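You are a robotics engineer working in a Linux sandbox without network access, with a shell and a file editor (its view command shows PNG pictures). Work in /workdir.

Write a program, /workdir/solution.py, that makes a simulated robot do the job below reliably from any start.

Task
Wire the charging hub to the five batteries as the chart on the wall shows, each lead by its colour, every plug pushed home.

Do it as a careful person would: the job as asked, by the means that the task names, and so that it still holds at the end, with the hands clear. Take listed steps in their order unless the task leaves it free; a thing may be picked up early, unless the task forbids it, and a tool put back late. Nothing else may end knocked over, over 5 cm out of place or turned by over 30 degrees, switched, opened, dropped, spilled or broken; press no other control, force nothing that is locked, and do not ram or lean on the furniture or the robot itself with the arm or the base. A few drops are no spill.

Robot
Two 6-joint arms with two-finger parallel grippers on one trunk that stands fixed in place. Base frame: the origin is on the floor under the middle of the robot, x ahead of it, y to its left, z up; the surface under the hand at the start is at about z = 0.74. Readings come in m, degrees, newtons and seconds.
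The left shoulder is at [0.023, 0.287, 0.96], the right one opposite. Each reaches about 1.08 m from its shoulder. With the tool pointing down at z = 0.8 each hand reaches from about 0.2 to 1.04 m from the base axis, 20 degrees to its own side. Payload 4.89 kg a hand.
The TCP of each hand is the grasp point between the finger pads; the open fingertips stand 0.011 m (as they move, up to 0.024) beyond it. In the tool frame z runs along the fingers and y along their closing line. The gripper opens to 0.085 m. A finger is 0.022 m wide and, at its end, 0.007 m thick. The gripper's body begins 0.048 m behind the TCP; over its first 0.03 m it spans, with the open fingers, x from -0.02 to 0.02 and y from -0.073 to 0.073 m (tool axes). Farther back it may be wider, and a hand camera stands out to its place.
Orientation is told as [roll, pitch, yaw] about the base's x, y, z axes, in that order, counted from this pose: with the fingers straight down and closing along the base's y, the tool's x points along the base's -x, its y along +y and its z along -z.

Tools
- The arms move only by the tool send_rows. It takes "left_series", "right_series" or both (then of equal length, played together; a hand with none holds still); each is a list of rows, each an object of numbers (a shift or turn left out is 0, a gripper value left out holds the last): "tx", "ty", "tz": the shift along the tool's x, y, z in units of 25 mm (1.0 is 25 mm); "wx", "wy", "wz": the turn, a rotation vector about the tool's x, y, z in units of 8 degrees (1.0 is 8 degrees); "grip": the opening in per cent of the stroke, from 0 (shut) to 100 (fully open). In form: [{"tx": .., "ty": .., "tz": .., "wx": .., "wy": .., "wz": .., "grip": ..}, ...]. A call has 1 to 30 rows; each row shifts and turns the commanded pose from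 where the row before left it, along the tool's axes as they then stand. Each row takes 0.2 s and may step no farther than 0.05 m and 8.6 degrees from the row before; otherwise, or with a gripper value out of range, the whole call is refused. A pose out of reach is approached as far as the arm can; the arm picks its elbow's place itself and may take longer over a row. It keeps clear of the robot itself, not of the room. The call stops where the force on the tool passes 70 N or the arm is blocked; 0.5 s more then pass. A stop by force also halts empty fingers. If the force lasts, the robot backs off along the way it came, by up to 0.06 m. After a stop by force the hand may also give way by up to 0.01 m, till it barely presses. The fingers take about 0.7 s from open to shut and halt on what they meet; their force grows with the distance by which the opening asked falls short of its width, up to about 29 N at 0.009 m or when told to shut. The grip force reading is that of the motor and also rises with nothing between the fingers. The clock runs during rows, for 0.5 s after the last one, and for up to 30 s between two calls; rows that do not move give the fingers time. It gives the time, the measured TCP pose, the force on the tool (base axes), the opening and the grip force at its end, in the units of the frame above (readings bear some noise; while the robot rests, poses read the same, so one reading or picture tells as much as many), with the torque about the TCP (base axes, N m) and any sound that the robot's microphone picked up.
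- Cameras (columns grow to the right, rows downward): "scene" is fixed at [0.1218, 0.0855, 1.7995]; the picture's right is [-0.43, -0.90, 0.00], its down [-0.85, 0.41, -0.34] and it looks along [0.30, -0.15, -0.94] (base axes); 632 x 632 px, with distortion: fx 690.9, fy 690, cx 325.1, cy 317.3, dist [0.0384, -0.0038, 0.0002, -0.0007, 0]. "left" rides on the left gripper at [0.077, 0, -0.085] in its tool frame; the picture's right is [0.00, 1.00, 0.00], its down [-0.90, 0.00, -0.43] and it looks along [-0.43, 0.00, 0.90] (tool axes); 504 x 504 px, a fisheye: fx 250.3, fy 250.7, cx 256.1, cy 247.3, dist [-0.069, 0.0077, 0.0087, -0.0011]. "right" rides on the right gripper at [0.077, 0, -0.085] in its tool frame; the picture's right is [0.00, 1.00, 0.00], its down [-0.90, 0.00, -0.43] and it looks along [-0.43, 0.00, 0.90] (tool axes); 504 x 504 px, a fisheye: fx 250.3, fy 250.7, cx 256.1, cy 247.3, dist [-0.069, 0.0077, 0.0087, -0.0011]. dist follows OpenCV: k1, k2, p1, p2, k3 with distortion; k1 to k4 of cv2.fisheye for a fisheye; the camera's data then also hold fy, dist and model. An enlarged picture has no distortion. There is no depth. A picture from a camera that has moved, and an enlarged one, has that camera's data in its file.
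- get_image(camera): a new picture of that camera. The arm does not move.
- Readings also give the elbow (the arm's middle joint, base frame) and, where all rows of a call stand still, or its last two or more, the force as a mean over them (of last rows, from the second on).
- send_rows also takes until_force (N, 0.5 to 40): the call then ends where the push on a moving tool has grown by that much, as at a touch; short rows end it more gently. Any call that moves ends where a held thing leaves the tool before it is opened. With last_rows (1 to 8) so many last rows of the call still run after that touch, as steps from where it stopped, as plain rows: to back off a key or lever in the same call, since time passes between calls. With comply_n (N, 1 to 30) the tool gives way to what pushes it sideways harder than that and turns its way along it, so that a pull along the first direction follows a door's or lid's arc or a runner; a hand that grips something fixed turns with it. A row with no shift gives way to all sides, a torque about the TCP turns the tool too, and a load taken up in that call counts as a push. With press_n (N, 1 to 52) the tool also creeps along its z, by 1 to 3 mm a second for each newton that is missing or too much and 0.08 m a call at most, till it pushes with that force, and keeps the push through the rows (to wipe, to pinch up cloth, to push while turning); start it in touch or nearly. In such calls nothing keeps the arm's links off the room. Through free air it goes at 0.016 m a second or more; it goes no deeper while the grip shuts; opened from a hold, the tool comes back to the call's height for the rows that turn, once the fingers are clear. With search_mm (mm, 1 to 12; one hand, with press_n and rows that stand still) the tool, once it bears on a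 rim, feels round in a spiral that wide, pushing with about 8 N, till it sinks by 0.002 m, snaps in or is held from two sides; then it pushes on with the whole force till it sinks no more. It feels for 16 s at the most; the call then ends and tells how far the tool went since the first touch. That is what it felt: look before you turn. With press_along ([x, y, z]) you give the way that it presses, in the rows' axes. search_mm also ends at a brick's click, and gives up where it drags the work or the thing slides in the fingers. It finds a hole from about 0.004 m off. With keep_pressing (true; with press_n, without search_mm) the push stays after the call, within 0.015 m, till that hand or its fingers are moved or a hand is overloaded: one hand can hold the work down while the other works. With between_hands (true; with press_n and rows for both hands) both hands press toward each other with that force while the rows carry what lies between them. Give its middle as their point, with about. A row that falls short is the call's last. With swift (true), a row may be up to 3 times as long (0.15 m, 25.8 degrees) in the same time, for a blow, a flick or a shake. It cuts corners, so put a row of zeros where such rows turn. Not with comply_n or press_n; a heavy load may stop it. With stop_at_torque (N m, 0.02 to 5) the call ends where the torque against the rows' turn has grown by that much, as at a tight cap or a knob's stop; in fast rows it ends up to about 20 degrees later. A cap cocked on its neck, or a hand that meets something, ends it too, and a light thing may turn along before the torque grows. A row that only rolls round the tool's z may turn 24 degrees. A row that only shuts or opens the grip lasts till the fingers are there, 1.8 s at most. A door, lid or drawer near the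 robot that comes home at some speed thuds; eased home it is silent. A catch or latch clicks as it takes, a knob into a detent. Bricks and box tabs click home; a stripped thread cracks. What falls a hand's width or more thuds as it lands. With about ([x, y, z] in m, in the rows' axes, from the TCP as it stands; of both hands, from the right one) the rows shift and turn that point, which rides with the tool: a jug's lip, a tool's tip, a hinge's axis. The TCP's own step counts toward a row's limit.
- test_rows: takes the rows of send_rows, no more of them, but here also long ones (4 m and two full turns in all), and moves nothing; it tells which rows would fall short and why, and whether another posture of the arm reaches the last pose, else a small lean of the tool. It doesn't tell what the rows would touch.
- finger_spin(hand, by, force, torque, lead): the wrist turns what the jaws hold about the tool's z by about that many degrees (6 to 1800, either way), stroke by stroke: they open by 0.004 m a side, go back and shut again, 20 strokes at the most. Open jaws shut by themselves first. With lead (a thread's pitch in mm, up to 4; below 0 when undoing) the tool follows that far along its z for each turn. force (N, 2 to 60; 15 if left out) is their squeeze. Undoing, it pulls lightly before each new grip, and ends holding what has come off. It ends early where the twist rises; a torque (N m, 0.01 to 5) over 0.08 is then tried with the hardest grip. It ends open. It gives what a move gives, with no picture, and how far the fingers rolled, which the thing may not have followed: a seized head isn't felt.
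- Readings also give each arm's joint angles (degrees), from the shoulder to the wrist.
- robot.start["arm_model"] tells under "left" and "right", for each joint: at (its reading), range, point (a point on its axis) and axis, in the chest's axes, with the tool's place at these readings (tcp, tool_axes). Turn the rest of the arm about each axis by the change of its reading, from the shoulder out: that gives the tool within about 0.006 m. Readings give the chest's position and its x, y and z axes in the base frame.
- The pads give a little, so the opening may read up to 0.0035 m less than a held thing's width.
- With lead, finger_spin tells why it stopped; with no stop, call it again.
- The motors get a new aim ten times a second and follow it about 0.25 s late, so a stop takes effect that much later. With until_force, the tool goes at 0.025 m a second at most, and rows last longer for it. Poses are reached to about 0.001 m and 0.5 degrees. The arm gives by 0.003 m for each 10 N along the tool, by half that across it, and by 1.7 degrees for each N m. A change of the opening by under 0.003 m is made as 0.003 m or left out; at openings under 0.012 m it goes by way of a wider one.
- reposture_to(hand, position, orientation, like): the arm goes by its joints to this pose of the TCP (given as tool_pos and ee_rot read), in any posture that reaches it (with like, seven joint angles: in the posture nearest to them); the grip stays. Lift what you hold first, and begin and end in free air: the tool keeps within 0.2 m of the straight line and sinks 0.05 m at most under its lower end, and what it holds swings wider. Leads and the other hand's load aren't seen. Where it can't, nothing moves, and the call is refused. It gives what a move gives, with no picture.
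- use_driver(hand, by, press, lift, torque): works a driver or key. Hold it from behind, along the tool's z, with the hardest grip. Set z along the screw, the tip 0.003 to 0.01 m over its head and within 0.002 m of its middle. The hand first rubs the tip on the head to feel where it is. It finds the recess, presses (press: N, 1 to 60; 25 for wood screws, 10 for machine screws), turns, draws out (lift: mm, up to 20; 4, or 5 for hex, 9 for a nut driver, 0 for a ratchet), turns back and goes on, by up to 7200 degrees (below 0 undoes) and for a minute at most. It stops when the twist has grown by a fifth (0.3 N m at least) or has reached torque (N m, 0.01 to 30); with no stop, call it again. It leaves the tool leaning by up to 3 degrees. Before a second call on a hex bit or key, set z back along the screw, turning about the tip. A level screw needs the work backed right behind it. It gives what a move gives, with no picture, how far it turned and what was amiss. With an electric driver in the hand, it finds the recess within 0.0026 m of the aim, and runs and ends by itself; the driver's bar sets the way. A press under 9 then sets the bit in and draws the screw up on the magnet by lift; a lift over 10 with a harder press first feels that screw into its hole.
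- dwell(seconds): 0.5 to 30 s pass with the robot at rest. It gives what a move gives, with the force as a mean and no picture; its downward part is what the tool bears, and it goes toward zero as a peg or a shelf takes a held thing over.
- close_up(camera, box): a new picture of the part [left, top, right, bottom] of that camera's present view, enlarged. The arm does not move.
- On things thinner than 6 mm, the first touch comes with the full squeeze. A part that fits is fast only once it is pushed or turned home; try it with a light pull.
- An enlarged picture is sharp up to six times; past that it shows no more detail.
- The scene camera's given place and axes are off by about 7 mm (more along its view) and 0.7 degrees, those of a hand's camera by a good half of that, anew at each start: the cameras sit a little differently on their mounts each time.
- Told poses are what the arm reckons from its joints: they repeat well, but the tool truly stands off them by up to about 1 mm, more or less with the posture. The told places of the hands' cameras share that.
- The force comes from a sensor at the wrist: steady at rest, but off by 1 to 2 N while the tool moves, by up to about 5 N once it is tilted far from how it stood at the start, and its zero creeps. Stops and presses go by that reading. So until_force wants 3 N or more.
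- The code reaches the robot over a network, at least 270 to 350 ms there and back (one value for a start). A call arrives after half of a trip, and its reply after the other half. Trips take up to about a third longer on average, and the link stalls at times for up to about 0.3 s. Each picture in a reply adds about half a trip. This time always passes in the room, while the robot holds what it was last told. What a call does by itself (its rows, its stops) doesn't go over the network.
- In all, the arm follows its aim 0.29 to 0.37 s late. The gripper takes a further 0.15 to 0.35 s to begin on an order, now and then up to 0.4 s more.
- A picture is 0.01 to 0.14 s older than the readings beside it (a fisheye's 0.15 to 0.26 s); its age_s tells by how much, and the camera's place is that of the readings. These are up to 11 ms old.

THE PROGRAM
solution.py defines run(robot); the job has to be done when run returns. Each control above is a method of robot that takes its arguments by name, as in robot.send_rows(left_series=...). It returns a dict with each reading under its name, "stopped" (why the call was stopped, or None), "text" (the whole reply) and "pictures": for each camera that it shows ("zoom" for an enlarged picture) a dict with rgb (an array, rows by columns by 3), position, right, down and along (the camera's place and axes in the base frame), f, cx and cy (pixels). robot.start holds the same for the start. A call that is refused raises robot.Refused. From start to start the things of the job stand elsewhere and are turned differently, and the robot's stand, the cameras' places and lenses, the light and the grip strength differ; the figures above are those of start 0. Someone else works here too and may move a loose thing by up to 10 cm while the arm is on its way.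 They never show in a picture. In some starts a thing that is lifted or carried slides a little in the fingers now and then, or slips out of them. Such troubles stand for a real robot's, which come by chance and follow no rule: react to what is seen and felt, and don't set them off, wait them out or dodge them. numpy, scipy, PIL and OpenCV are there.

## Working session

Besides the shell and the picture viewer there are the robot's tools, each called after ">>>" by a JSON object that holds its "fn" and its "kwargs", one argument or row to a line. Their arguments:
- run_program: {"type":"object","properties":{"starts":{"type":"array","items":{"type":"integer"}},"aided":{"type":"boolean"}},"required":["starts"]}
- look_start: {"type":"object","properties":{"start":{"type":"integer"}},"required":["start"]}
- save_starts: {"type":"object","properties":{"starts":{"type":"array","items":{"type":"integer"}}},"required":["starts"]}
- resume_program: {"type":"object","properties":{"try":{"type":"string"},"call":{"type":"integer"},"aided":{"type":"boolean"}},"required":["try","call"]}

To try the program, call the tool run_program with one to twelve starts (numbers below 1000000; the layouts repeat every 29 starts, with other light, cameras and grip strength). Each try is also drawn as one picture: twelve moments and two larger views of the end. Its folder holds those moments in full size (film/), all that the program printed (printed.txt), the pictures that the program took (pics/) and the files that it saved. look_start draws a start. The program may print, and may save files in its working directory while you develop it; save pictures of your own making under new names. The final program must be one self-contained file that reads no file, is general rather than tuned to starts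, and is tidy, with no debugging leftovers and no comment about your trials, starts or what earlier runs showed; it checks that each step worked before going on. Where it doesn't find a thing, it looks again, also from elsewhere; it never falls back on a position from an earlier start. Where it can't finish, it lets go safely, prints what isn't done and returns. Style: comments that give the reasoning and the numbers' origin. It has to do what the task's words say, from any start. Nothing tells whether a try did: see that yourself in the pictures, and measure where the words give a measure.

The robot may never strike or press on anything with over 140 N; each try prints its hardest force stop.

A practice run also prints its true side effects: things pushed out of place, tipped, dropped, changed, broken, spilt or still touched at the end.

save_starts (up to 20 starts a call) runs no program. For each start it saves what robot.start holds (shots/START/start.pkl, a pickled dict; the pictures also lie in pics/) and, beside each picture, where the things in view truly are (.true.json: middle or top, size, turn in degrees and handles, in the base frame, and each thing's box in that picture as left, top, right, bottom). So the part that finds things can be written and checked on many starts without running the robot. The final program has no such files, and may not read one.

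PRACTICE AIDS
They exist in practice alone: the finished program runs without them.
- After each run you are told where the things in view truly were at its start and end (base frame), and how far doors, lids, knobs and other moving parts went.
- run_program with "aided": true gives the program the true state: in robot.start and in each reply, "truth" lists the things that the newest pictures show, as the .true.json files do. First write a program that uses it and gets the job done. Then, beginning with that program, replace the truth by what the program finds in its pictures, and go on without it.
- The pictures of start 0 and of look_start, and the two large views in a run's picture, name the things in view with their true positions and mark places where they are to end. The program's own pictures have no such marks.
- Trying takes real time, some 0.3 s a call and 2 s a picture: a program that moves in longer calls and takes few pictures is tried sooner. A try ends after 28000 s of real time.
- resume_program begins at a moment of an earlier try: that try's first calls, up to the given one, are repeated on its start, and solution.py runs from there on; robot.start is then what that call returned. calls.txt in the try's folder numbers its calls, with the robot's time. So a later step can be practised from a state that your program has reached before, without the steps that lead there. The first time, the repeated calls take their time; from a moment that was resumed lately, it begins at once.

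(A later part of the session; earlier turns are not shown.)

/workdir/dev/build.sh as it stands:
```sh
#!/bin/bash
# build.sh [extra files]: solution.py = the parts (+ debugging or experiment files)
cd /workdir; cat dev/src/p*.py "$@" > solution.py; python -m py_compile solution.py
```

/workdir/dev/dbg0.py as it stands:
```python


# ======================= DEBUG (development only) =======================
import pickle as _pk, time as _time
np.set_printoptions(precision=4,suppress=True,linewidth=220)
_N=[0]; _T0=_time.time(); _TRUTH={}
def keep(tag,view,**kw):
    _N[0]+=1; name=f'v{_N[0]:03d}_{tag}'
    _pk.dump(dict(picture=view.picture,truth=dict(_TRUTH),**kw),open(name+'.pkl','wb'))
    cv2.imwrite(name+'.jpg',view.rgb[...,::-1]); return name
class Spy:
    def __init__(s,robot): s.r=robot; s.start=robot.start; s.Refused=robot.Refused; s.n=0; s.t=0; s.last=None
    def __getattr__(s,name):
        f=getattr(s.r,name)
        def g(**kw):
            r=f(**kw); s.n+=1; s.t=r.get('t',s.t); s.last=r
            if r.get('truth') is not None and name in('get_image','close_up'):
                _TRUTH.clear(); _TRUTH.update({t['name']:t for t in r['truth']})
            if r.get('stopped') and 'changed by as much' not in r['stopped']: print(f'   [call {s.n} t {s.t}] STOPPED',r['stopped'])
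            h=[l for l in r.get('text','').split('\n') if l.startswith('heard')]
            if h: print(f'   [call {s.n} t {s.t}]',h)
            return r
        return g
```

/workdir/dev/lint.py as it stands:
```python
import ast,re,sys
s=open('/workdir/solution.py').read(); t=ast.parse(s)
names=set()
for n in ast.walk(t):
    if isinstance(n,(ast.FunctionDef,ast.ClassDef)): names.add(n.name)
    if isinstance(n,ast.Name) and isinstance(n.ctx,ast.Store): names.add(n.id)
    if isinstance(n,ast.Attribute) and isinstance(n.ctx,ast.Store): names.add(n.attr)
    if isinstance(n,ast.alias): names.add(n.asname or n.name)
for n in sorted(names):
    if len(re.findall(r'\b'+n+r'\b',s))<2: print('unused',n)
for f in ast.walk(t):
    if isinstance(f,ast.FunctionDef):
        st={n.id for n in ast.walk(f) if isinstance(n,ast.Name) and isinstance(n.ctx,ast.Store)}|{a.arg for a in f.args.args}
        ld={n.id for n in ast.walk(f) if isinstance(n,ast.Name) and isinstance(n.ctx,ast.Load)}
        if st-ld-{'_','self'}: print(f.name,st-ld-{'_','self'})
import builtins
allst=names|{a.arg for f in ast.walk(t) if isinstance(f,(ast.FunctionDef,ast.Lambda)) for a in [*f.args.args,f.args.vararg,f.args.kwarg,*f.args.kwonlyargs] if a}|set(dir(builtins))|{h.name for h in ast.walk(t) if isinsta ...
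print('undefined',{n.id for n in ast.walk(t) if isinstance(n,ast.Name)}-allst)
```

```bash
cd /workdir; sed -E 's/ +/ /g' runs/060_start229/log.txt | cut -c1-200 | head -32; dev/build.sh; python dev/lint.py 2>&1 | tail; awk 'length>100' solution.py; wc -l solution.py; md5sum solution.py; rm -rf dev/src_061; cp -r dev/src dev/src_061; cp solution.py dev/solution_061.py
```

```text
 2 0.0 plug_in right <blue small [ 5.4 0.2 -21.8] a[-0.3 6.1 1.5]>
 3 0.0 fit v003_measure_hold <blue small [ 457.1 -151.6 775. ] a[-0.3 1.5 -2.2]> 0.8700 moved [-1. 0.7 -0.9] err [-1.9 0.4 1.1] true yaw 0.0000 tilt 88 (0.7690, 0.7800)
 3 0.0 port [0. 0.15 0.12]
 4 374.4 True tip [-5.8 0.2 1. ] [ 0.3 -7.6 0.8] F [ 0.2 -0.3 0.8] 0.0136
 5 375.6 True tip [-3.6 0. -0.8] [ 0.5 -7.6 0.8] F [0.3 0.3 0.7] 0.0136
 6 378.0 12 False tip [-1.1 -0.2 -1.1] [ 0.5 -7.6 0.3] F [-0.3 0.6 0. ] 0.0136
 7 379.2 True tip [-5.3 -0.4 -0.7] [ 0.4 -7.6 1. ] F [ 0.3 -0.2 -0.1] 0.0136
 8 380.5 True tip [-6.2 0.2 4.9] [ 0.5 -7.6 0.2] F [ 0.3 0.3 -0.2] 0.0136
 9 382.9 4.0000 False tip [-1.2 -0.2 4.8] [ 0.5 -7.7 0.2] F [-0.6 0.6 0.1] 0.0136
 10 382.9 fit v004_measure_hold <blue small [ 470.1 -152.7 778.2] a[ 0.1 -0.4 0.4]> 0.8800 moved [ 1.1 -0.2 -1.9] err [-0.9 0.3 -0.8] true yaw 1.0000 tilt 90 (0.7750, 0.7840)
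 11 384.8 True tip [-5.3 -0. 2.9] [ 0.5 -7.7 0.3] F [ 1.2 -0.3 0.6] 0.0136
 12 386.0 True tip [-5. -0.2 0.9] [ 0. -7.3 -0.1] F [-0.2 0.3 0.7] 0.0136
 13 387.2 True tip [-3.5 0.2 -0.3] [ 0. -7.3 -0.1] F [ 0.4 -0.2 -0.2] 0.0136
 14 390.1 12 False tip [ 2.9 -0.1 -0.3] [ 0.1 -7.3 -0.1] F [ 0.6 -0.1 -0.5] 0.0136
 [call 15 t 394.4] ['heard: snap']
 15 394.4 31 False tip [ 9.9 0.2 -2.8] [ 0.2 -7.4 -1.8] F [-28.4 -0.9 4.6] 0.0132
 16 395.6 True tip [ 9.8 0.1 -2.7] [ 0.3 -7.5 -1.9] F [-0.9 0.4 0. ] 0.0132
 18 398.9 plug_in -> True
 21 401.3 survey v006 real 601 oW(-203,284,90) oS(-197,-262,-87) 
 21 401.3 next_lead -> (<orange wide [288.6 283.6 746.1] a[90. 0. 0.]>, <orange small [ 293.8 -261.8 746.1] a[-87. 0. -0.]>)
 21 401.3 pick_up (<orange wide [288.6 283.6 746.1] a[90. 0. 0.]>, <orange small [ 293.8 -261.8 746.1] a[-87. 0. -0.]>)
 24 407.8 loose v007_examine <orange wide [287.9 285.7 744.5] a[90.4 -0.1 0.3]> 0.8900 err [-0.1 -0.8 0.5] true yaw 91.0000 tilt 90 (0.7400, 0.7490)
 27 414.5 touch_down -> -0.0004 left <[290. 279.7 765.8] [90.4 5.5 0. ]>
 28 416.0 light -> 0.0180 asked 0.0178 force 0.1000
 29 417.6 close -> 0.0176 37.1000 z 1.3000
 32 422.3 loose v008_examine <orange small [ 294.1 -263.1 744.5] a[-85.8 -0. -0.7]> 0.8800 err [-1. 0.9 0.5] true yaw -86.0000 tilt 90 (0.7400, 0.7490)
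 35 428.9 touch_down -> -0.0001 right <[ 293.7 -257.2 764.1] [-85.8 0. 0. ]>
 36 430.6 light -> 0.0128 asked 0.0130 force 0.4000
 37 432.2 close -> 0.0128 36.1000 z 0.0000
 38 436.6 joint True <[429.6 -31.9 864.9] [-0.1 2.9 -0. ]> [-0.7 0.5 -0.5] 0.0176 <[ 429.7 -371.7 864.1] [-0.1 0.1 1. ]> [-0.1 0.5 -0.4] 0.0132
 38 436.6 pick_up -> ((left, <orange wide [ 6.4 -0. -21. ] a[ 0. -2.8 0.2]>, <orange wide [287.9 285.7 744.5] a[90.4 -0.1 0.3]>), (right, <orange small [ 5.9 -0. -19.6] a[ 0. -0. -0.8]>, <orange small
 38 436.6 plug_in left <orange wide [ 6.4 -0. -21. ] a[ 0. -2.8 0.2]>
presses {'top'}
undefined set()
1827 solution.py
8f4ddf8eae8a380a914230f74655b59d  solution.py
```

```bash
cd /workdir; dev/build.sh dev/dbg0.py dev/dbg.py
```

```text
(no output)
```

>>> {"fn": "run_program", "kwargs": {
  "starts": [234,236,240,243,244,245,246,248,249,250,251,258],
  "aided": true
}}

```text
start 234: the program ran to its end; ended at 475 s after 277 calls; force stops 0; side effects: none; picture: runs/061_start234/film.png
truly, at the start (base frame, m): red lead middle [0.464, 0.058, 0.742]; red wide plug middle [0.485, 0.331, 0.744], turned -4.0 degrees; red small plug middle [0.444, -0.215, 0.744], turned 176.0 degrees; blue lead middle [0.276, -0.046, 0.742]; blue wide plug middle [0.261, 0.228, 0.744], turned 3.0 degrees; blue small plug middle [0.291, -0.319, 0.744], turned -177.0 degrees; yellow lead middle [0.429, -0.034, 0.742]; yellow wide plug middle [0.433, 0.241, 0.744], turned -1.0 degrees; yellow small plug middle [0.429, -0.307, 0.744], turned 178.0 degrees; green lead middle [0.39, -0.104, 0.742]; green wide plug middle [0.38, 0.17, 0.744], turned -5.0 degrees; green small plug middle [0.425, -0.374, 0.744], turned -166.0 degrees; orange lead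 middle [0.34, 0.07, 0.742]; orange wide plug middle [0.355, 0.344, 0.744], turned -3.0 degrees; orange small plug middle [0.325, -0.203, 0.744], turned 177.0 degrees
truly, at the end (base frame, m): red lead middle [0.382, 0.03, 0.752]; red wide plug middle [0.477, 0.221, 0.776], turned -90.0 degrees; red small plug middle [0.475, -0.165, 0.776], turned -90.0 degrees; blue lead middle [0.363, 0.022, 0.755]; blue wide plug middle [0.477, 0.183, 0.776], turned -90.0 degrees; blue small plug middle [0.475, -0.053, 0.776], turned -90.0 degrees; yellow lead middle [0.389, -0.064, 0.754]; yellow wide plug middle [0.476, 0.145, 0.776], turned -90.0 degrees; yellow small plug middle [0.475, -0.277, 0.776], turned -90.0 degrees; green lead middle [0.343, -0.02, 0.754]; green wide plug middle [0.477, 0.107, 0.776], turned -90.0 degrees; green small plug middle [0.475, -0.109, 0.776], turned -90.0 degrees; orange lead middle [0.35, -0.069, 0.753]; orange wide plug middle [0.476, 0.069, 0.776], turned -90.0 degrees; orange small plug middle [0.475, -0.221, 0.775], turned -90.0 degrees
home 10 steps 14 drags 0 tows 0 putdowns 1 asides 1 snaps 10 pops 0 failedmoves 0 real 814

start 236: the program ran to its end; ended at 652 s after 367 calls; force stops 0; side effects: none; picture: runs/061_start236/film.png
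truly, at the start (base frame, m): red lead middle [0.563, 0.052, 0.742]; red wide plug middle [0.577, 0.326, 0.744], turned -5.0 degrees; red small plug middle [0.542, -0.221, 0.744], turned 177.0 degrees; blue lead middle [0.5, -0.195, 0.742]; blue wide plug middle [0.537, 0.077, 0.745], turned -7.0 degrees; blue small plug middle [0.454, -0.464, 0.744], turned 170.0 degrees; yellow lead middle [0.521, -0.053, 0.743]; yellow wide plug middle [0.505, 0.22, 0.744], turned 1.0 degrees; yellow small plug middle [0.536, -0.325, 0.744], turned -179.0 degrees; green lead middle [0.511, -0.06, 0.744]; green wide plug middle [0.53, 0.212, 0.744], turned -6.0 degrees; green small plug middle [0.481, -0.329, 0.747], turned -180.0 degrees; orange lead middle [0.425, -0.002, 0.742]; orange wide plug middle [0.428, 0.272, 0.744], turned 0.0 degrees; orange small plug middle [0.423, -0.276, 0.744], turned 180.0 degrees
truly, at the end (base frame, m): red lead middle [0.478, -0.016, 0.754]; red wide plug middle [0.576, 0.171, 0.776], turned -90.0 degrees; red small plug middle [0.575, -0.215, 0.776], turned -90.0 degrees; blue lead middle [0.486, -0.042, 0.759]; blue wide plug middle [0.576, 0.133, 0.776], turned -90.0 degrees; blue small plug middle [0.575, -0.103, 0.776], turned -90.0 degrees; yellow lead middle [0.489, -0.11, 0.758]; yellow wide plug middle [0.576, 0.095, 0.776], turned -90.0 degrees; yellow small plug middle [0.575, -0.326, 0.776], turned -91.0 degrees; green lead middle [0.484, -0.085, 0.753]; green wide plug middle [0.576, 0.057, 0.776], turned -90.0 degrees; green small plug middle [0.575, -0.159, 0.776], turned -90.0 degrees; orange lead middle [0.449, -0.126, 0.753]; orange wide plug middle [0.577, 0.019, 0.776], turned -90.0 degrees; orange small plug middle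 [0.575, -0.271, 0.775], turned -90.0 degrees
home 10 steps 21 drags 1 tows 2 putdowns 2 asides 1 snaps 10 pops 0 failedmoves 0 real 1123

start 240: the program ran to its end; ended at 605 s after 344 calls; force stops 0; side effects: none; picture: runs/061_start240/film.png
truly, at the start (base frame, m): red lead middle [0.401, 0.193, 0.742]; red wide plug middle [0.402, 0.467, 0.744], turned 0.0 degrees; red small plug middle [0.401, -0.08, 0.744], turned 180.0 degrees; blue lead middle [0.208, 0.01, 0.742]; blue wide plug middle [0.208, 0.285, 0.744], turned 0.0 degrees; blue small plug middle [0.208, -0.263, 0.744], turned -180.0 degrees; yellow lead middle [0.423, 0.027, 0.742]; yellow wide plug middle [0.418, 0.301, 0.744], turned 1.0 degrees; yellow small plug middle [0.428, -0.246, 0.744], turned -179.0 degrees; green lead middle [0.339, 0.058, 0.742]; green wide plug middle [0.358, 0.332, 0.744], turned -4.0 degrees; green small plug middle [0.319, -0.214, 0.744], turned 176.0 degrees; orange lead middle [0.321, 0.131, 0.742]; orange wide plug middle [0.327, 0.405, 0.744], turned -1.0 degrees; orange small plug middle [0.314, -0.142, 0.744], turned 179.0 degrees
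truly, at the end (base frame, m): red lead middle [0.325, 0.079, 0.752]; red wide plug middle [0.427, 0.271, 0.776], turned -90.0 degrees; red small plug middle [0.425, -0.115, 0.776], turned -90.0 degrees; blue lead middle [0.292, 0.112, 0.754]; blue wide plug middle [0.426, 0.233, 0.776], turned -90.0 degrees; blue small plug middle [0.425, -0.003, 0.776], turned -90.0 degrees; yellow lead middle [0.345, -0.016, 0.751]; yellow wide plug middle [0.427, 0.195, 0.776], turned -90.0 degrees; yellow small plug middle [0.425, -0.227, 0.776], turned -90.0 degrees; green lead middle [0.301, 0.015, 0.754]; green wide plug middle [0.426, 0.157, 0.776], turned -90.0 degrees; green small plug middle [0.425, -0.059, 0.776], turned -90.0 degrees; orange lead middle [0.3, -0.03, 0.753]; orange wide plug middle [0.427, 0.119, 0.776], turned -90.0 degrees; orange small plug middle [0.425, -0.171, 0.776], turned -90.0 degrees
home 10 steps 17 drags 2 tows 0 putdowns 3 asides 2 snaps 11 pops 1 failedmoves 0 real 1037

start 243: the program ran to its end; ended at 39 s after 29 calls; force stops 1, the hardest at 91 N; side effects: none; picture: runs/061_start243/film.png
truly, at the start (base frame, m): red lead middle [0.431, -0.148, 0.742]; red wide plug middle [0.431, 0.126, 0.744], turned 0.0 degrees; red small plug middle [0.433, -0.422, 0.744], turned -180.0 degrees; blue lead middle [0.319, -0.063, 0.742]; blue wide plug middle [0.326, 0.212, 0.744], turned -2.0 degrees; blue small plug middle [0.312, -0.336, 0.744], turned 178.0 degrees; yellow lead middle [0.356, -0.13, 0.742]; yellow wide plug middle [0.351, 0.144, 0.744], turned 2.0 degrees; yellow small plug middle [0.35, -0.404, 0.744], turned 176.0 degrees; green lead middle [0.38, -0.196, 0.742]; green wide plug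 middle [0.395, 0.079, 0.744], turned -3.0 degrees; green small plug middle [0.365, -0.469, 0.744], turned 177.0 degrees; orange lead middle [0.236, -0.073, 0.742]; orange wide plug middle [0.214, 0.2, 0.744], turned 5.0 degrees; orange small plug middle [0.259, -0.346, 0.744], turned -175.0 degrees
truly, at the end (base frame, m): red lead middle [0.431, -0.148, 0.742]; red wide plug middle [0.431, 0.126, 0.744], turned 0.0 degrees; red small plug middle [0.433, -0.422, 0.744], turned -180.0 degrees; blue lead middle [0.319, -0.063, 0.742]; blue wide plug middle [0.326, 0.212, 0.744], turned -2.0 degrees; blue small plug middle [0.312, -0.336, 0.744], turned 178.0 degrees; yellow lead middle [0.356, -0.13, 0.742]; yellow wide plug middle [0.351, 0.144, 0.744], turned 2.0 degrees; yellow small plug middle [0.35, -0.404, 0.744], turned 176.0 degrees; green lead middle [0.38, -0.196, 0.742]; green wide plug middle [0.395, 0.079, 0.744], turned -3.0 degrees; green small plug middle [0.365, -0.469, 0.744], turned 177.0 degrees; orange lead middle [0.236, -0.073, 0.742]; orange small plug middle [0.259, -0.346, 0.744], turned -175.0 degrees
home 0 steps 0 drags 0 tows 0 putdowns 0 asides 0 snaps 0 pops 0 failedmoves 0 real 66
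   [call 22 t 30.4] STOPPED stopped in row 8 (left hand): the force on the tool passed its limit at 91 N (the readings are from after the stop); the commanded pose is now
Stopped early: the ports of hub and batteries were not found.
Not done: the red lead's wide plug is not home in its port.
Not done: the red lead's small plug is not home in its port.
Not done: the orange lead's wide plug is not home in its port.
Not done: the orange lead's small plug is not home in its port.
Not done: the yellow lead's wide plug is not home in its port.
Not done: the yellow lead's small plug is not home in its port.
Not done: the green lead's wide plug is not home in its port.
Not done: the green lead's small plug is not home in its port.
Not done: the blue lead's wide plug is not home in its port.
Not done: the blue lead's small plug is not home in its port.

start 244: the program ran to its end; ended at 601 s after 338 calls; force stops 0; side effects: none; picture: runs/061_start244/film.png
truly, at the start (base frame, m): red lead middle [0.416, 0.162, 0.742]; red wide plug middle [0.403, 0.435, 0.744], turned 5.0 degrees; red small plug middle [0.44, -0.109, 0.744], turned -177.0 degrees; blue lead middle [0.391, -0.051, 0.743]; blue wide plug middle [0.406, 0.221, 0.747], turned 2.0 degrees; blue small plug middle [0.346, -0.32, 0.744], turned 172.0 degrees; yellow lead middle [0.456, 0.039, 0.742]; yellow wide plug middle [0.443, 0.314, 0.744], turned 3.0 degrees; yellow small plug middle [0.468, -0.234, 0.744], turned -177.0 degrees; green lead middle [0.379, -0.035, 0.742]; green wide plug middle [0.357, 0.237, 0.744], turned 5.0 degrees; green small plug middle [0.405, -0.305, 0.744], turned 176.0 degrees; orange lead middle [0.307, 0.058, 0.742]; orange wide plug middle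 [0.286, 0.331, 0.744], turned 4.0 degrees; orange small plug middle [0.328, -0.215, 0.744], turned -176.0 degrees
truly, at the end (base frame, m): red lead middle [0.381, 0.085, 0.75]; red wide plug middle [0.476, 0.271, 0.776], turned -90.0 degrees; red small plug middle [0.475, -0.115, 0.776], turned -90.0 degrees; blue lead middle [0.368, 0.161, 0.753]; blue wide plug middle [0.476, 0.233, 0.776], turned -90.0 degrees; blue small plug middle [0.475, -0.003, 0.776], turned -90.0 degrees; yellow lead middle [0.391, -0.015, 0.754]; yellow wide plug middle [0.476, 0.195, 0.776], turned -90.0 degrees; yellow small plug middle [0.475, -0.227, 0.776], turned -90.0 degrees; green lead middle [0.342, 0.038, 0.754]; green wide plug middle [0.476, 0.157, 0.776], turned -90.0 degrees; green small plug middle [0.475, -0.059, 0.776], turned -90.0 degrees; orange lead middle [0.349, -0.031, 0.755]; orange wide plug middle [0.476, 0.119, 0.776], turned -90.0 degrees; orange small plug middle [0.475, -0.171, 0.776], turned -90.0 degrees
home 10 steps 16 drags 1 tows 0 putdowns 2 asides 0 snaps 11 pops 1 failedmoves 0 real 1061
   [call 143 t 241.5] STOPPED stopped in row 1 (left hand): the held thing left the tool; the commanded pose is now the measured one

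start 245: the program ran to its end; ended at 485 s after 289 calls; force stops 0; side effects: none; picture: runs/061_start245/film.png
truly, at the start (base frame, m): red lead middle [0.354, -0.028, 0.742]; red wide plug middle [0.346, 0.247, 0.744], turned 2.0 degrees; red small plug middle [0.361, -0.301, 0.744], turned -178.0 degrees; blue lead middle [0.3, -0.249, 0.742]; blue wide plug middle [0.248, 0.019, 0.745], turned 23.0 degrees; blue small plug middle [0.336, -0.52, 0.744], turned -173.0 degrees; yellow lead middle [0.424, -0.118, 0.742]; yellow wide plug middle [0.422, 0.157, 0.744], turned 0.0 degrees; yellow small plug middle [0.427, -0.391, 0.744], turned -180.0 degrees; green lead middle [0.31, -0.135, 0.743]; green wide plug middle [0.269, 0.136, 0.745], turned 8.0 degrees; green small plug middle [0.351, -0.405, 0.744], turned -172.0 degrees; orange lead middle [0.272, -0.024, 0.742]; orange wide plug middle [0.286, 0.25, 0.744], turned -3.0 degrees; orange small plug middle [0.257, -0.297, 0.744], turned 177.0 degrees
truly, at the end (base frame, m): red lead middle [0.376, -0.118, 0.753]; red wide plug middle [0.476, 0.071, 0.776], turned -90.0 degrees; red small plug middle [0.475, -0.315, 0.776], turned -90.0 degrees; blue lead middle [0.347, -0.102, 0.753]; blue wide plug middle [0.476, 0.033, 0.776], turned -90.0 degrees; blue small plug middle [0.475, -0.203, 0.776], turned -90.0 degrees; yellow lead middle [0.395, -0.215, 0.752]; yellow wide plug middle [0.477, -0.005, 0.776], turned -90.0 degrees; yellow small plug middle [0.475, -0.427, 0.775], turned -90.0 degrees; green lead middle [0.341, -0.151, 0.754]; green wide plug middle [0.477, -0.043, 0.776], turned -90.0 degrees; green small plug middle [0.475, -0.259, 0.776], turned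 -90.0 degrees; orange lead middle [0.349, -0.229, 0.755]; orange wide plug middle [0.477, -0.081, 0.776], turned -90.0 degrees; orange small plug middle [0.475, -0.371, 0.776], turned -90.0 degrees
home 10 steps 10 drags 0 tows 0 putdowns 2 asides 2 snaps 10 pops 0 failedmoves 0 real 848

start 246: the program ran to its end; ended at 494 s after 286 calls; force stops 0; side effects: none; picture: runs/061_start246/film.png
truly, at the start (base frame, m): red lead middle [0.426, 0.082, 0.742]; red wide plug middle [0.482, 0.35, 0.744], turned -12.0 degrees; red small plug middle [0.374, -0.186, 0.744], turned 169.0 degrees; blue lead middle [0.302, -0.158, 0.742]; blue wide plug middle [0.29, 0.116, 0.744], turned 3.0 degrees; blue small plug middle [0.314, -0.431, 0.744], turned -177.0 degrees; yellow lead middle [0.423, -0.052, 0.742]; yellow wide plug middle [0.47, 0.219, 0.744], turned -13.0 degrees; yellow small plug middle [0.392, -0.323, 0.744], turned 174.0 degrees; green lead middle [0.36, -0.119, 0.742]; green wide plug middle [0.341, 0.155, 0.744], turned 4.0 degrees; green small plug middle [0.378, -0.391, 0.744], turned -176.0 degrees; orange lead middle [0.26, 0.105, 0.742]; orange wide plug middle [0.269, 0.379, 0.744], turned -2.0 degrees; orange small plug middle [0.25, -0.168, 0.744], turned 178.0 degrees
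truly, at the end (base frame, m): red lead middle [0.375, -0.02, 0.754]; red wide plug middle [0.476, 0.171, 0.777], turned -90.0 degrees; red small plug middle [0.475, -0.215, 0.776], turned -90.0 degrees; blue lead middle [0.36, -0.026, 0.755]; blue wide plug middle [0.477, 0.133, 0.776], turned -90.0 degrees; blue small plug middle [0.475, -0.103, 0.776], turned -90.0 degrees; yellow lead middle [0.392, -0.117, 0.753]; yellow wide plug middle [0.476, 0.095, 0.776], turned -90.0 degrees; yellow small plug middle [0.475, -0.327, 0.776], turned -90.0 degrees; green lead middle [0.341, -0.05, 0.754]; green wide plug middle [0.476, 0.057, 0.776], turned -90.0 degrees; green small plug middle [0.475, -0.159, 0.776], turned -90.0 degrees; orange lead middle [0.356, -0.103, 0.756]; orange wide plug middle [0.476, 0.019, 0.776], turned -90.0 degrees; orange small plug middle [0.475, -0.271, 0.776], turned -90.0 degrees
home 10 steps 12 drags 0 tows 0 putdowns 2 asides 2 snaps 10 pops 0 failedmoves 0 real 860

start 248: the program ran to its end; ended at 586 s after 336 calls; force stops 0; side effects: none; picture: runs/061_start248/film.png
truly, at the start (base frame, m): red lead middle [0.497, 0.026, 0.742]; red wide plug middle [0.479, 0.3, 0.744], turned 4.0 degrees; red small plug middle [0.495, -0.245, 0.744], turned 170.0 degrees; blue lead middle [0.343, -0.162, 0.742]; blue wide plug middle [0.328, 0.112, 0.744], turned 3.0 degrees; blue small plug middle [0.358, -0.435, 0.744], turned -177.0 degrees; yellow lead middle [0.52, -0.041, 0.742]; yellow wide plug middle [0.509, 0.233, 0.744], turned 2.0 degrees; yellow small plug middle [0.53, -0.314, 0.744], turned 176.0 degrees; green lead middle [0.463, -0.168, 0.742]; green wide plug middle [0.402, 0.1,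 0.744], turned 13.0 degrees; green small plug middle [0.524, -0.434, 0.744], turned -167.0 degrees; orange lead middle [0.382, 0.084, 0.742]; orange wide plug middle [0.4, 0.358, 0.744], turned -4.0 degrees; orange small plug middle [0.365, -0.188, 0.744], turned 176.0 degrees
truly, at the end (base frame, m): red lead middle [0.432, -0.023, 0.752]; red wide plug middle [0.526, 0.171, 0.776], turned -90.0 degrees; red small plug middle [0.525, -0.215, 0.776], turned -90.0 degrees; blue lead middle [0.408, -0.025, 0.754]; blue wide plug middle [0.526, 0.133, 0.776], turned -90.0 degrees; blue small plug middle [0.525, -0.103, 0.776], turned -90.0 degrees; yellow lead middle [0.439, -0.114, 0.754]; yellow wide plug middle [0.526, 0.095, 0.776], turned -90.0 degrees; yellow small plug middle [0.525, -0.327, 0.776], turned -90.0 degrees; green lead middle [0.394, -0.049, 0.754]; green wide plug middle [0.526, 0.057, 0.776], turned -90.0 degrees; green small plug middle [0.525, -0.159, 0.776], turned -90.0 degrees; orange lead middle [0.406, -0.103, 0.756]; orange wide plug middle [0.526, 0.019, 0.776], turned -90.0 degrees; orange small plug middle [0.525, -0.271, 0.776], turned -90.0 degrees
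home 10 steps 21 drags 2 tows 0 putdowns 3 asides 2 snaps 10 pops 0 failedmoves 0 real 1065
   [call 69 t 101.6] STOPPED stopped in row 1 (right hand): the held thing left the tool; the commanded pose is now the measured one

start 249: the program ran to its end; ended at 457 s after 257 calls; force stops 0; side effects: none; picture: runs/061_start249/film.png
truly, at the start (base frame, m): red lead middle [0.362, 0.097, 0.743]; red wide plug middle [0.334, 0.368, 0.744], turned 4.0 degrees; red small plug middle [0.395, -0.173, 0.744], turned -175.0 degrees; blue lead middle [0.251, -0.03, 0.742]; blue wide plug middle [0.233, 0.244, 0.744], turned 9.0 degrees; blue small plug middle [0.263, -0.303, 0.744], turned -178.0 degrees; yellow lead middle [0.35, 0.021, 0.743]; yellow wide plug middle [0.372, 0.294, 0.744], turned -7.0 degrees; yellow small plug middle [0.329, -0.251, 0.744], turned 175.0 degrees; green lead middle [0.344, 0.111, 0.743]; green wide plug middle [0.398, 0.378, 0.744], turned -8.0 degrees; green small plug middle [0.303, -0.157, 0.744], turned 169.0 degrees; orange lead middle [0.259, 0.134, 0.742]; orange wide plug middle [0.24, 0.406, 0.744], turned 8.0 degrees; orange small plug middle [0.268, -0.138, 0.744], turned 178.0 degrees
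truly, at the end (base frame, m): red lead middle [0.325, 0.08, 0.753]; red wide plug middle [0.427, 0.271, 0.776], turned -90.0 degrees; red small plug middle [0.425, -0.115, 0.776], turned -90.0 degrees; blue lead middle [0.302, 0.093, 0.755]; blue wide plug middle [0.426, 0.233, 0.776], turned -90.0 degrees; blue small plug middle [0.425, -0.003, 0.776], turned -90.0 degrees; yellow lead middle [0.345, -0.009, 0.753]; yellow wide plug middle [0.427, 0.195, 0.776], turned -90.0 degrees; yellow small plug middle [0.425, -0.227, 0.776], turned -90.0 degrees; green lead middle [0.308, 0.028, 0.753]; green wide plug middle [0.427, 0.157, 0.776], turned -90.0 degrees; green small plug middle [0.425, -0.059, 0.776], turned -90.0 degrees; orange lead middle [0.299, -0.021, 0.754]; orange wide plug middle [0.427, 0.119, 0.776], turned -90.0 degrees; orange small plug middle [0.425, -0.171, 0.776], turned -90.0 degrees
home 10 steps 12 drags 0 tows 0 putdowns 1 asides 1 snaps 10 pops 0 failedmoves 0 real 821

start 250: the program ran to its end; ended at 547 s after 309 calls; force stops 0; side effects: none; picture: runs/061_start250/film.png
truly, at the start (base frame, m): red lead middle [0.355, 0.118, 0.743]; red wide plug middle [0.305, 0.388, 0.744], turned 11.0 degrees; red small plug middle [0.407, -0.149, 0.744], turned -176.0 degrees; blue lead middle [0.331, -0.027, 0.744]; blue wide plug middle [0.374, 0.241, 0.744], turned 1.0 degrees; blue small plug middle [0.254, -0.287, 0.744], turned 170.0 degrees; yellow lead middle [0.38, 0.005, 0.742]; yellow wide plug middle [0.393, 0.278, 0.744], turned -4.0 degrees; yellow small plug middle [0.37, -0.265, 0.744], turned -180.0 degrees; green lead middle [0.273, 0.056, 0.742]; green wide plug middle [0.218, 0.322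, 0.744], turned 1.0 degrees; green small plug middle [0.334, -0.207, 0.744], turned -179.0 degrees; orange lead middle [0.258, 0.044, 0.743]; orange wide plug middle [0.288, 0.315, 0.744], turned -4.0 degrees; orange small plug middle [0.245, -0.227, 0.744], turned 175.0 degrees
truly, at the end (base frame, m): red lead middle [0.326, 0.078, 0.752]; red wide plug middle [0.426, 0.271, 0.776], turned -90.0 degrees; red small plug middle [0.425, -0.115, 0.776], turned -90.0 degrees; blue lead middle [0.295, 0.11, 0.753]; blue wide plug middle [0.426, 0.233, 0.776], turned -90.0 degrees; blue small plug middle [0.425, -0.003, 0.776], turned -90.0 degrees; yellow lead middle [0.346, -0.013, 0.751]; yellow wide plug middle [0.426, 0.195, 0.776], turned -90.0 degrees; yellow small plug middle [0.425, -0.227, 0.775], turned -90.0 degrees; green lead middle [0.291, 0.042, 0.755]; green wide plug middle [0.427, 0.157, 0.776], turned -90.0 degrees; green small plug middle [0.425, -0.059, 0.776], turned -90.0 degrees; orange lead middle [0.299, -0.023, 0.755]; orange wide plug middle [0.427, 0.119, 0.776], turned -90.0 degrees; orange small plug middle [0.425, -0.171, 0.776], turned -90.0 degrees
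home 10 steps 11 drags 1 tows 0 putdowns 2 asides 1 snaps 10 pops 0 failedmoves 0 real 965

start 251: the program ran to its end; ended at 595 s after 331 calls; force stops 0; side effects: none; picture: runs/061_start251/film.png
truly, at the start (base frame, m): red lead middle [0.416, 0.022, 0.742]; red wide plug middle [0.421, 0.296, 0.744], turned -1.0 degrees; red small plug middle [0.411, -0.252, 0.744], turned 180.0 degrees; blue lead middle [0.325, -0.126, 0.742]; blue wide plug middle [0.318, 0.148, 0.744], turned 2.0 degrees; blue small plug middle [0.333, -0.399, 0.744], turned -178.0 degrees; yellow lead middle [0.472, -0.128, 0.742]; yellow wide plug middle [0.476, 0.147, 0.745], turned 6.0 degrees; yellow small plug middle [0.461, -0.401, 0.744], turned 178.0 degrees; green lead middle [0.51, 0.003, 0.743]; green wide plug middle [0.5, 0.278, 0.744], turned 2.0 degrees; green small plug middle [0.519, -0.27, 0.744], turned -178.0 degrees; orange lead middle [0.477, 0.084, 0.742]; orange wide plug middle [0.532, 0.351, 0.744], turned -11.0 degrees; orange small plug middle [0.437, -0.184, 0.744], turned -178.0 degrees
truly, at the end (base frame, m): red lead middle [0.425, -0.03, 0.755]; red wide plug middle [0.526, 0.171, 0.776], turned -90.0 degrees; red small plug middle [0.525, -0.215, 0.776], turned -90.0 degrees; blue lead middle [0.393, 0.014, 0.755]; blue wide plug middle [0.526, 0.133, 0.776], turned -90.0 degrees; blue small plug middle [0.525, -0.103, 0.776], turned -90.0 degrees; yellow lead middle [0.443, -0.116, 0.752]; yellow wide plug middle [0.526, 0.095, 0.776], turned -90.0 degrees; yellow small plug middle [0.525, -0.327, 0.776], turned -90.0 degrees; green lead middle [0.416, -0.102, 0.754]; green wide plug middle [0.526, 0.057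, 0.776], turned -90.0 degrees; green small plug middle [0.525, -0.159, 0.776], turned -90.0 degrees; orange lead middle [0.413, -0.107, 0.755]; orange wide plug middle [0.527, 0.019, 0.776], turned -90.0 degrees; orange small plug middle [0.525, -0.271, 0.776], turned -90.0 degrees
home 10 steps 16 drags 1 tows 0 putdowns 3 asides 3 snaps 10 pops 0 failedmoves 0 real 992
   [call 212 t 381.0] STOPPED stopped in row 1 (right hand): the held thing left the tool; the commanded pose is now the measured one

start 258: the program ran to its end; ended at 452 s after 272 calls; force stops 0; side effects: none; picture: runs/061_start258/film.png
truly, at the start (base frame, m): red lead middle [0.476, -0.175, 0.742]; red wide plug middle [0.476, 0.099, 0.744], turned 0.0 degrees; red small plug middle [0.476, -0.449, 0.744], turned -180.0 degrees; blue lead middle [0.273, -0.159, 0.742]; blue wide plug middle [0.255, 0.115, 0.744], turned 4.0 degrees; blue small plug middle [0.291, -0.431, 0.744], turned -176.0 degrees; yellow lead middle [0.405, -0.058, 0.742]; yellow wide plug middle [0.396, 0.216, 0.744], turned 2.0 degrees; yellow small plug middle [0.413, -0.331, 0.744], turned -178.0 degrees; green lead middle [0.367, -0.125, 0.742]; green wide plug middle [0.358, 0.15, 0.744], turned 2.0 degrees; green small plug middle [0.376, -0.398, 0.744], turned -178.0 degrees; orange lead middle [0.292, 0.011, 0.742]; orange wide plug middle [0.288, 0.286, 0.744], turned 1.0 degrees; orange small plug middle [0.296, -0.262, 0.744], turned -179.0 degrees
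truly, at the end (base frame, m): red lead middle [0.38, -0.074, 0.752]; red wide plug middle [0.476, 0.121, 0.776], turned -90.0 degrees; red small plug middle [0.475, -0.265, 0.776], turned -90.0 degrees; blue lead middle [0.344, -0.041, 0.754]; blue wide plug middle [0.476, 0.083, 0.776], turned -90.0 degrees; blue small plug middle [0.475, -0.153, 0.776], turned -90.0 degrees; yellow lead middle [0.39, -0.164, 0.754]; yellow wide plug middle [0.476, 0.045, 0.776], turned -90.0 degrees; yellow small plug middle [0.475, -0.377, 0.776], turned -90.0 degrees; green lead middle [0.342, -0.111, 0.754]; green wide plug middle [0.476, 0.007, 0.776], turned -90.0 degrees; green small plug middle [0.475, -0.209, 0.776], turned -90.0 degrees; orange lead middle [0.35, -0.184, 0.754]; orange wide plug middle [0.476, -0.031, 0.776], turned -90.0 degrees; orange small plug middle [0.475, -0.321, 0.775], turned -90.0 degrees
home 10 steps 14 drags 2 tows 0 putdowns 0 asides 0 snaps 10 pops 0 failedmoves 0 real 819
```

```bash
cd /workdir; ls runs/061_start243 | head -50; cat runs/061_start243/calls.txt | head -60; cat runs/061_start243/log.txt | head -80
```

```text
calls.txt
film
film.png
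log.txt
pics
printed.txt
solution.py
v001_look_left.jpg
v001_look_left.pkl
v002_look_right.jpg
v002_look_right.pkl
v003_look_left.jpg
v003_look_left.pkl
v004_look_right.jpg
v004_look_right.pkl
v005_view_rows.jpg
v005_view_rows.pkl
v006_view_rows.jpg
v006_view_rows.pkl
v007_view_rows.jpg
v007_view_rows.pkl
v008_view_rows.jpg
v008_view_rows.pkl
v009_view_rows.jpg
v009_view_rows.pkl
v010_view_rows.jpg
v010_view_rows.pkl
v011_look_right.jpg
v011_look_right.pkl
v012_look_right.jpg
v012_look_right.pkl
v013_look_right.jpg
v013_look_right.pkl
v014_look_right.jpg
v014_look_right.pkl
v015_look_right.jpg
v015_look_right.pkl
v016_look_right.jpg
v016_look_right.pkl
1 0.3 s get_image
2 0.9 s get_image
3 3.4 s send_rows
4 3.8 s get_image
5 4.4 s get_image
6 6.7 s send_rows
7 7.2 s close_up
8 9.7 s send_rows
9 10.2 s close_up
10 12.6 s send_rows
11 13.0 s close_up
12 15.7 s send_rows
13 16.0 s close_up
14 18.0 s send_rows
15 18.5 s close_up
16 20.6 s send_rows
17 21.0 s close_up
18 24.2 s send_rows
19 24.6 s get_image
20 27.0 s send_rows
21 27.5 s get_image
22 30.4 s send_rows
23 30.8 s get_image
24 33.2 s send_rows
25 33.6 s get_image
26 36.2 s send_rows
27 36.6 s get_image
28 38.7 s send_rows
29 39.1 s get_image
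   [call 22 t 30.4] STOPPED stopped in row 8 (left hand): the force on the tool passed its limit at 91 N (the readings are from after the stop); the commanded pose is now the measured one
Stopped early: the ports of hub and batteries were not found.
Not done: the red lead's wide plug is not home in its port.
Not done: the red lead's small plug is not home in its port.
Not done: the orange lead's wide plug is not home in its port.
Not done: the orange lead's small plug is not home in its port.
Not done: the yellow lead's wide plug is not home in its port.
Not done: the yellow lead's small plug is not home in its port.
Not done: the green lead's wide plug is not home in its port.
Not done: the green lead's small plug is not home in its port.
Not done: the blue lead's wide plug is not home in its port.
Not done: the blue lead's small plug is not home in its port.
```

```bash
cd /workdir; cat dev/src/p2_station.py
```

```text
# --- Hub, batteries and chart ------------------------------------------------
def spot_station(view, kind):
    """The middle port's rough place, from the station's outline seen from above.

    Hub and batteries are both colder in colour than the bench; the hub is also
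    darker, the batteries are lighter, with dark gaps between them.
    """
    length, depth, height = kind.box
    centre, resolution = np.array([0.55, 0.0, BENCH_GUESS + height]), 0.002
    top = view.rectify(centre, -Y, -X, (1.3, 0.5), resolution).astype(np.float32) + 4
    a, b = plane_grid((length + 0.04, depth + 0.04), resolution)
    inside = (abs(a) < length / 2) & (abs(b) < depth / 2)
    cells = abs((a + kind.pitch / 2) % kind.pitch - kind.pitch / 2) < depth / 2
    shade = np.where(inside, np.where(cells & (kind is SMALL), 0.5, -1.0), 0.0)
    pairs = ((np.log(top.mean(2)), shade), (np.log(top[..., 0] / top[..., 2]), -1.0 * inside))
    score, (right, down) = best_match(sum(
        cv2.matchTemplate(picture, cv2.GaussianBlur(pattern.astype(np.float32), (0, 0), 1.5),
                          cv2.TM_CCOEFF_NORMED) for picture, pattern in pairs) / 2)
    if score < 0.45:
        return None
    return (centre - (right * Y + down * X) * resolution
            - depth / 2 * X + (PORT_HEIGHT - height) * Z)


def port_scores(view, kind, centre, reach, resolution, margin=0.003):
    """How well a port fits at each place of the face within reach of a point."""
    size = np.array(kind.frame) + 2 * margin
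    a, b = plane_grid(size, resolution)
    pattern = np.full(a.shape, kind.shades[0], np.float32)
    for (width, height), shade in zip((kind.frame, kind.hole), kind.shades[1:]):
        cover = (((width / 2 - abs(a)) / resolution + 0.5).clip(0, 1)
                 * ((height / 2 - abs(b)) / resolution + 0.5).clip(0, 1))
        pattern += (cover * (shade - pattern)).astype(np.float32)
    blur = max(0.7 * view.pixel_size(centre), 0.00025) / resolution
    pattern = cv2.GaussianBlur(pattern, (0, 0), blur, sigmaY=1.4 * blur)
    face = view.rectify(centre, -Y, -Z, size + 2 * np.array(reach), resolution)
    return cv2.matchTemplate(face.astype(np.float32).mean(2), pattern, cv2.TM_CCOEFF_NORMED)


def find_port(view, kind, guess, reach, margin=0.003):
    """The port's middle on the plane of the guess, or None."""
    resolution = max(0.6 * view.pixel_size(guess), 0.0001)
    score, place = best_match(port_scores(view, kind, guess, (reach, reach), resolution, margin))
    if score < 0.7 or max(abs(place)) * resolution > reach - 0.0003:
        return None
    return guess - (place[0] * Y + place[1] * Z) * resolution


def row_of_ports(kind, middle, yaw=0.0):
    """The five ports from left to right."""
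    return middle + np.arange(2, -3, -1)[:, None] * kind.pitch * turned(yaw)[:, 1]


def find_port_row(view, kind, guess):
    """The middle port's place where five ports fit at once, or None.

    The guess may be more than a pitch off.  If it is off in depth as well, the
    row looks too long or too short on its plane, so several scales are tried.
    """
    resolution = 0.0004
    scores = port_scores(view, kind, guess, (2 * kind.pitch + 0.09, 0.025), resolution)
    scores = cv2.dilate(scores, np.ones((5, 7), np.uint8))
    best_score, middle = 0.55, None
    for scale in np.linspace(0.88, 1.12, 25):
        pitch = round(scale * kind.pitch / resolution)
        span = scores.shape[1] - 4 * pitch
        score, (right, down) = best_match(
            np.min([scores[:, i * pitch:i * pitch + span] for i in range(5)], axis=0))
        if score > best_score:
            seen = guess - (right * Y + down * Z) * resolution
            best_score, middle = score, view.origin + (seen - view.origin) / scale
    return middle


def adjust_ports(views, kind, middle):
    """Ports and the camera's mount error that agree best with all views, or None."""
    guess = np.concatenate([np.zeros(6), middle, [0.0]])    # mount error, middle port, yaw
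    sightings = []

    def misfit(values):
        ports = row_of_ports(kind, values[6:9], values[9])
        parts = [values[:3] / 0.004, values[3:6] / 0.007]   # the mount's stated error
        for view, numbers, pixels in sightings:
            error = View(view.picture, values[:6]).project(ports[numbers]) - pixels
            parts.append(error.ravel() * view.pixel_size(middle) / 0.00015)
        return np.concatenate(parts)

    for reach in (0.014, 0.003):    # the second pass looks where the first one points
        sightings.clear()
        for view in views:
            view = View(view.picture, guess[:6])
            found = {number: find_port(view, kind, port, reach)
                     for number, port in enumerate(row_of_ports(kind, guess[6:9], guess[9]))}
            numbers = [number for number, port in found.items() if port is not None]
            if numbers:
                sightings.append((view, numbers, view.project([found[n] for n in numbers])))
        if len(sightings) < 4 or len({n for _, numbers, _ in sightings for n in numbers}) < 5:
            return None
        fit = least_squares(misfit, guess, x_scale=[0.001] * 9 + [0.1], loss="soft_l1")
        guess = fit.x
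    if np.percentile(abs(fit.fun), 75) > 4:     # 0.6 mm
        return None
    return row_of_ports(kind, guess[6:9], guess[9]), guess[:6]


def read_chart(view, centre):
    """{(colour, kind): port number} as drawn on the wall; empty if it isn't clear.

    Each colour's line ends in a plug symbol under a hub port at the top and in
    one over a battery at the bottom.  Both rows run from left to right, as the
    labels on hub and batteries do, so a symbol's rank in its row is its port.
    """
    resolution = 0.001
    wall = view.rectify(centre, -Y, -Z, (0.6, 0.26), resolution)
    ends = {kind: {} for kind in KINDS}
    for colour, strength in colour_strengths(wall, view.bench_chroma).items():
        # The symbols are 14 mm and more across; this removes lines and specks.
        solid = cv2.morphologyEx((strength > 0.6).astype(np.uint8), cv2.MORPH_OPEN,
                                 np.ones((10, 10), np.uint8))
        _, _, boxes, middles = cv2.connectedComponentsWithStats(solid)
        symbols = sorted((tuple(m[::-1]) for m, box in zip(middles[1:], boxes[1:])
                          if box[cv2.CC_STAT_AREA] < 900))
        if len(symbols) < 2:
            return {}
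        ends[WIDE][colour], ends[SMALL][colour] = symbols[0], symbols[-1]
    chart = {}
    for kind, symbols in ends.items():
        order = sorted(symbols, key=lambda colour: symbols[colour][1])
        heights, places = np.array([symbols[colour] for colour in order]).T
        gaps = np.diff(places)
        if np.ptp(heights) > 0.3 * gaps.mean() or np.ptp(gaps) > 0.3 * gaps.mean():
            return {}       # not five evenly spaced symbols on one line
        chart.update({(colour, kind): number for number, colour in enumerate(order)})
    return chart
```

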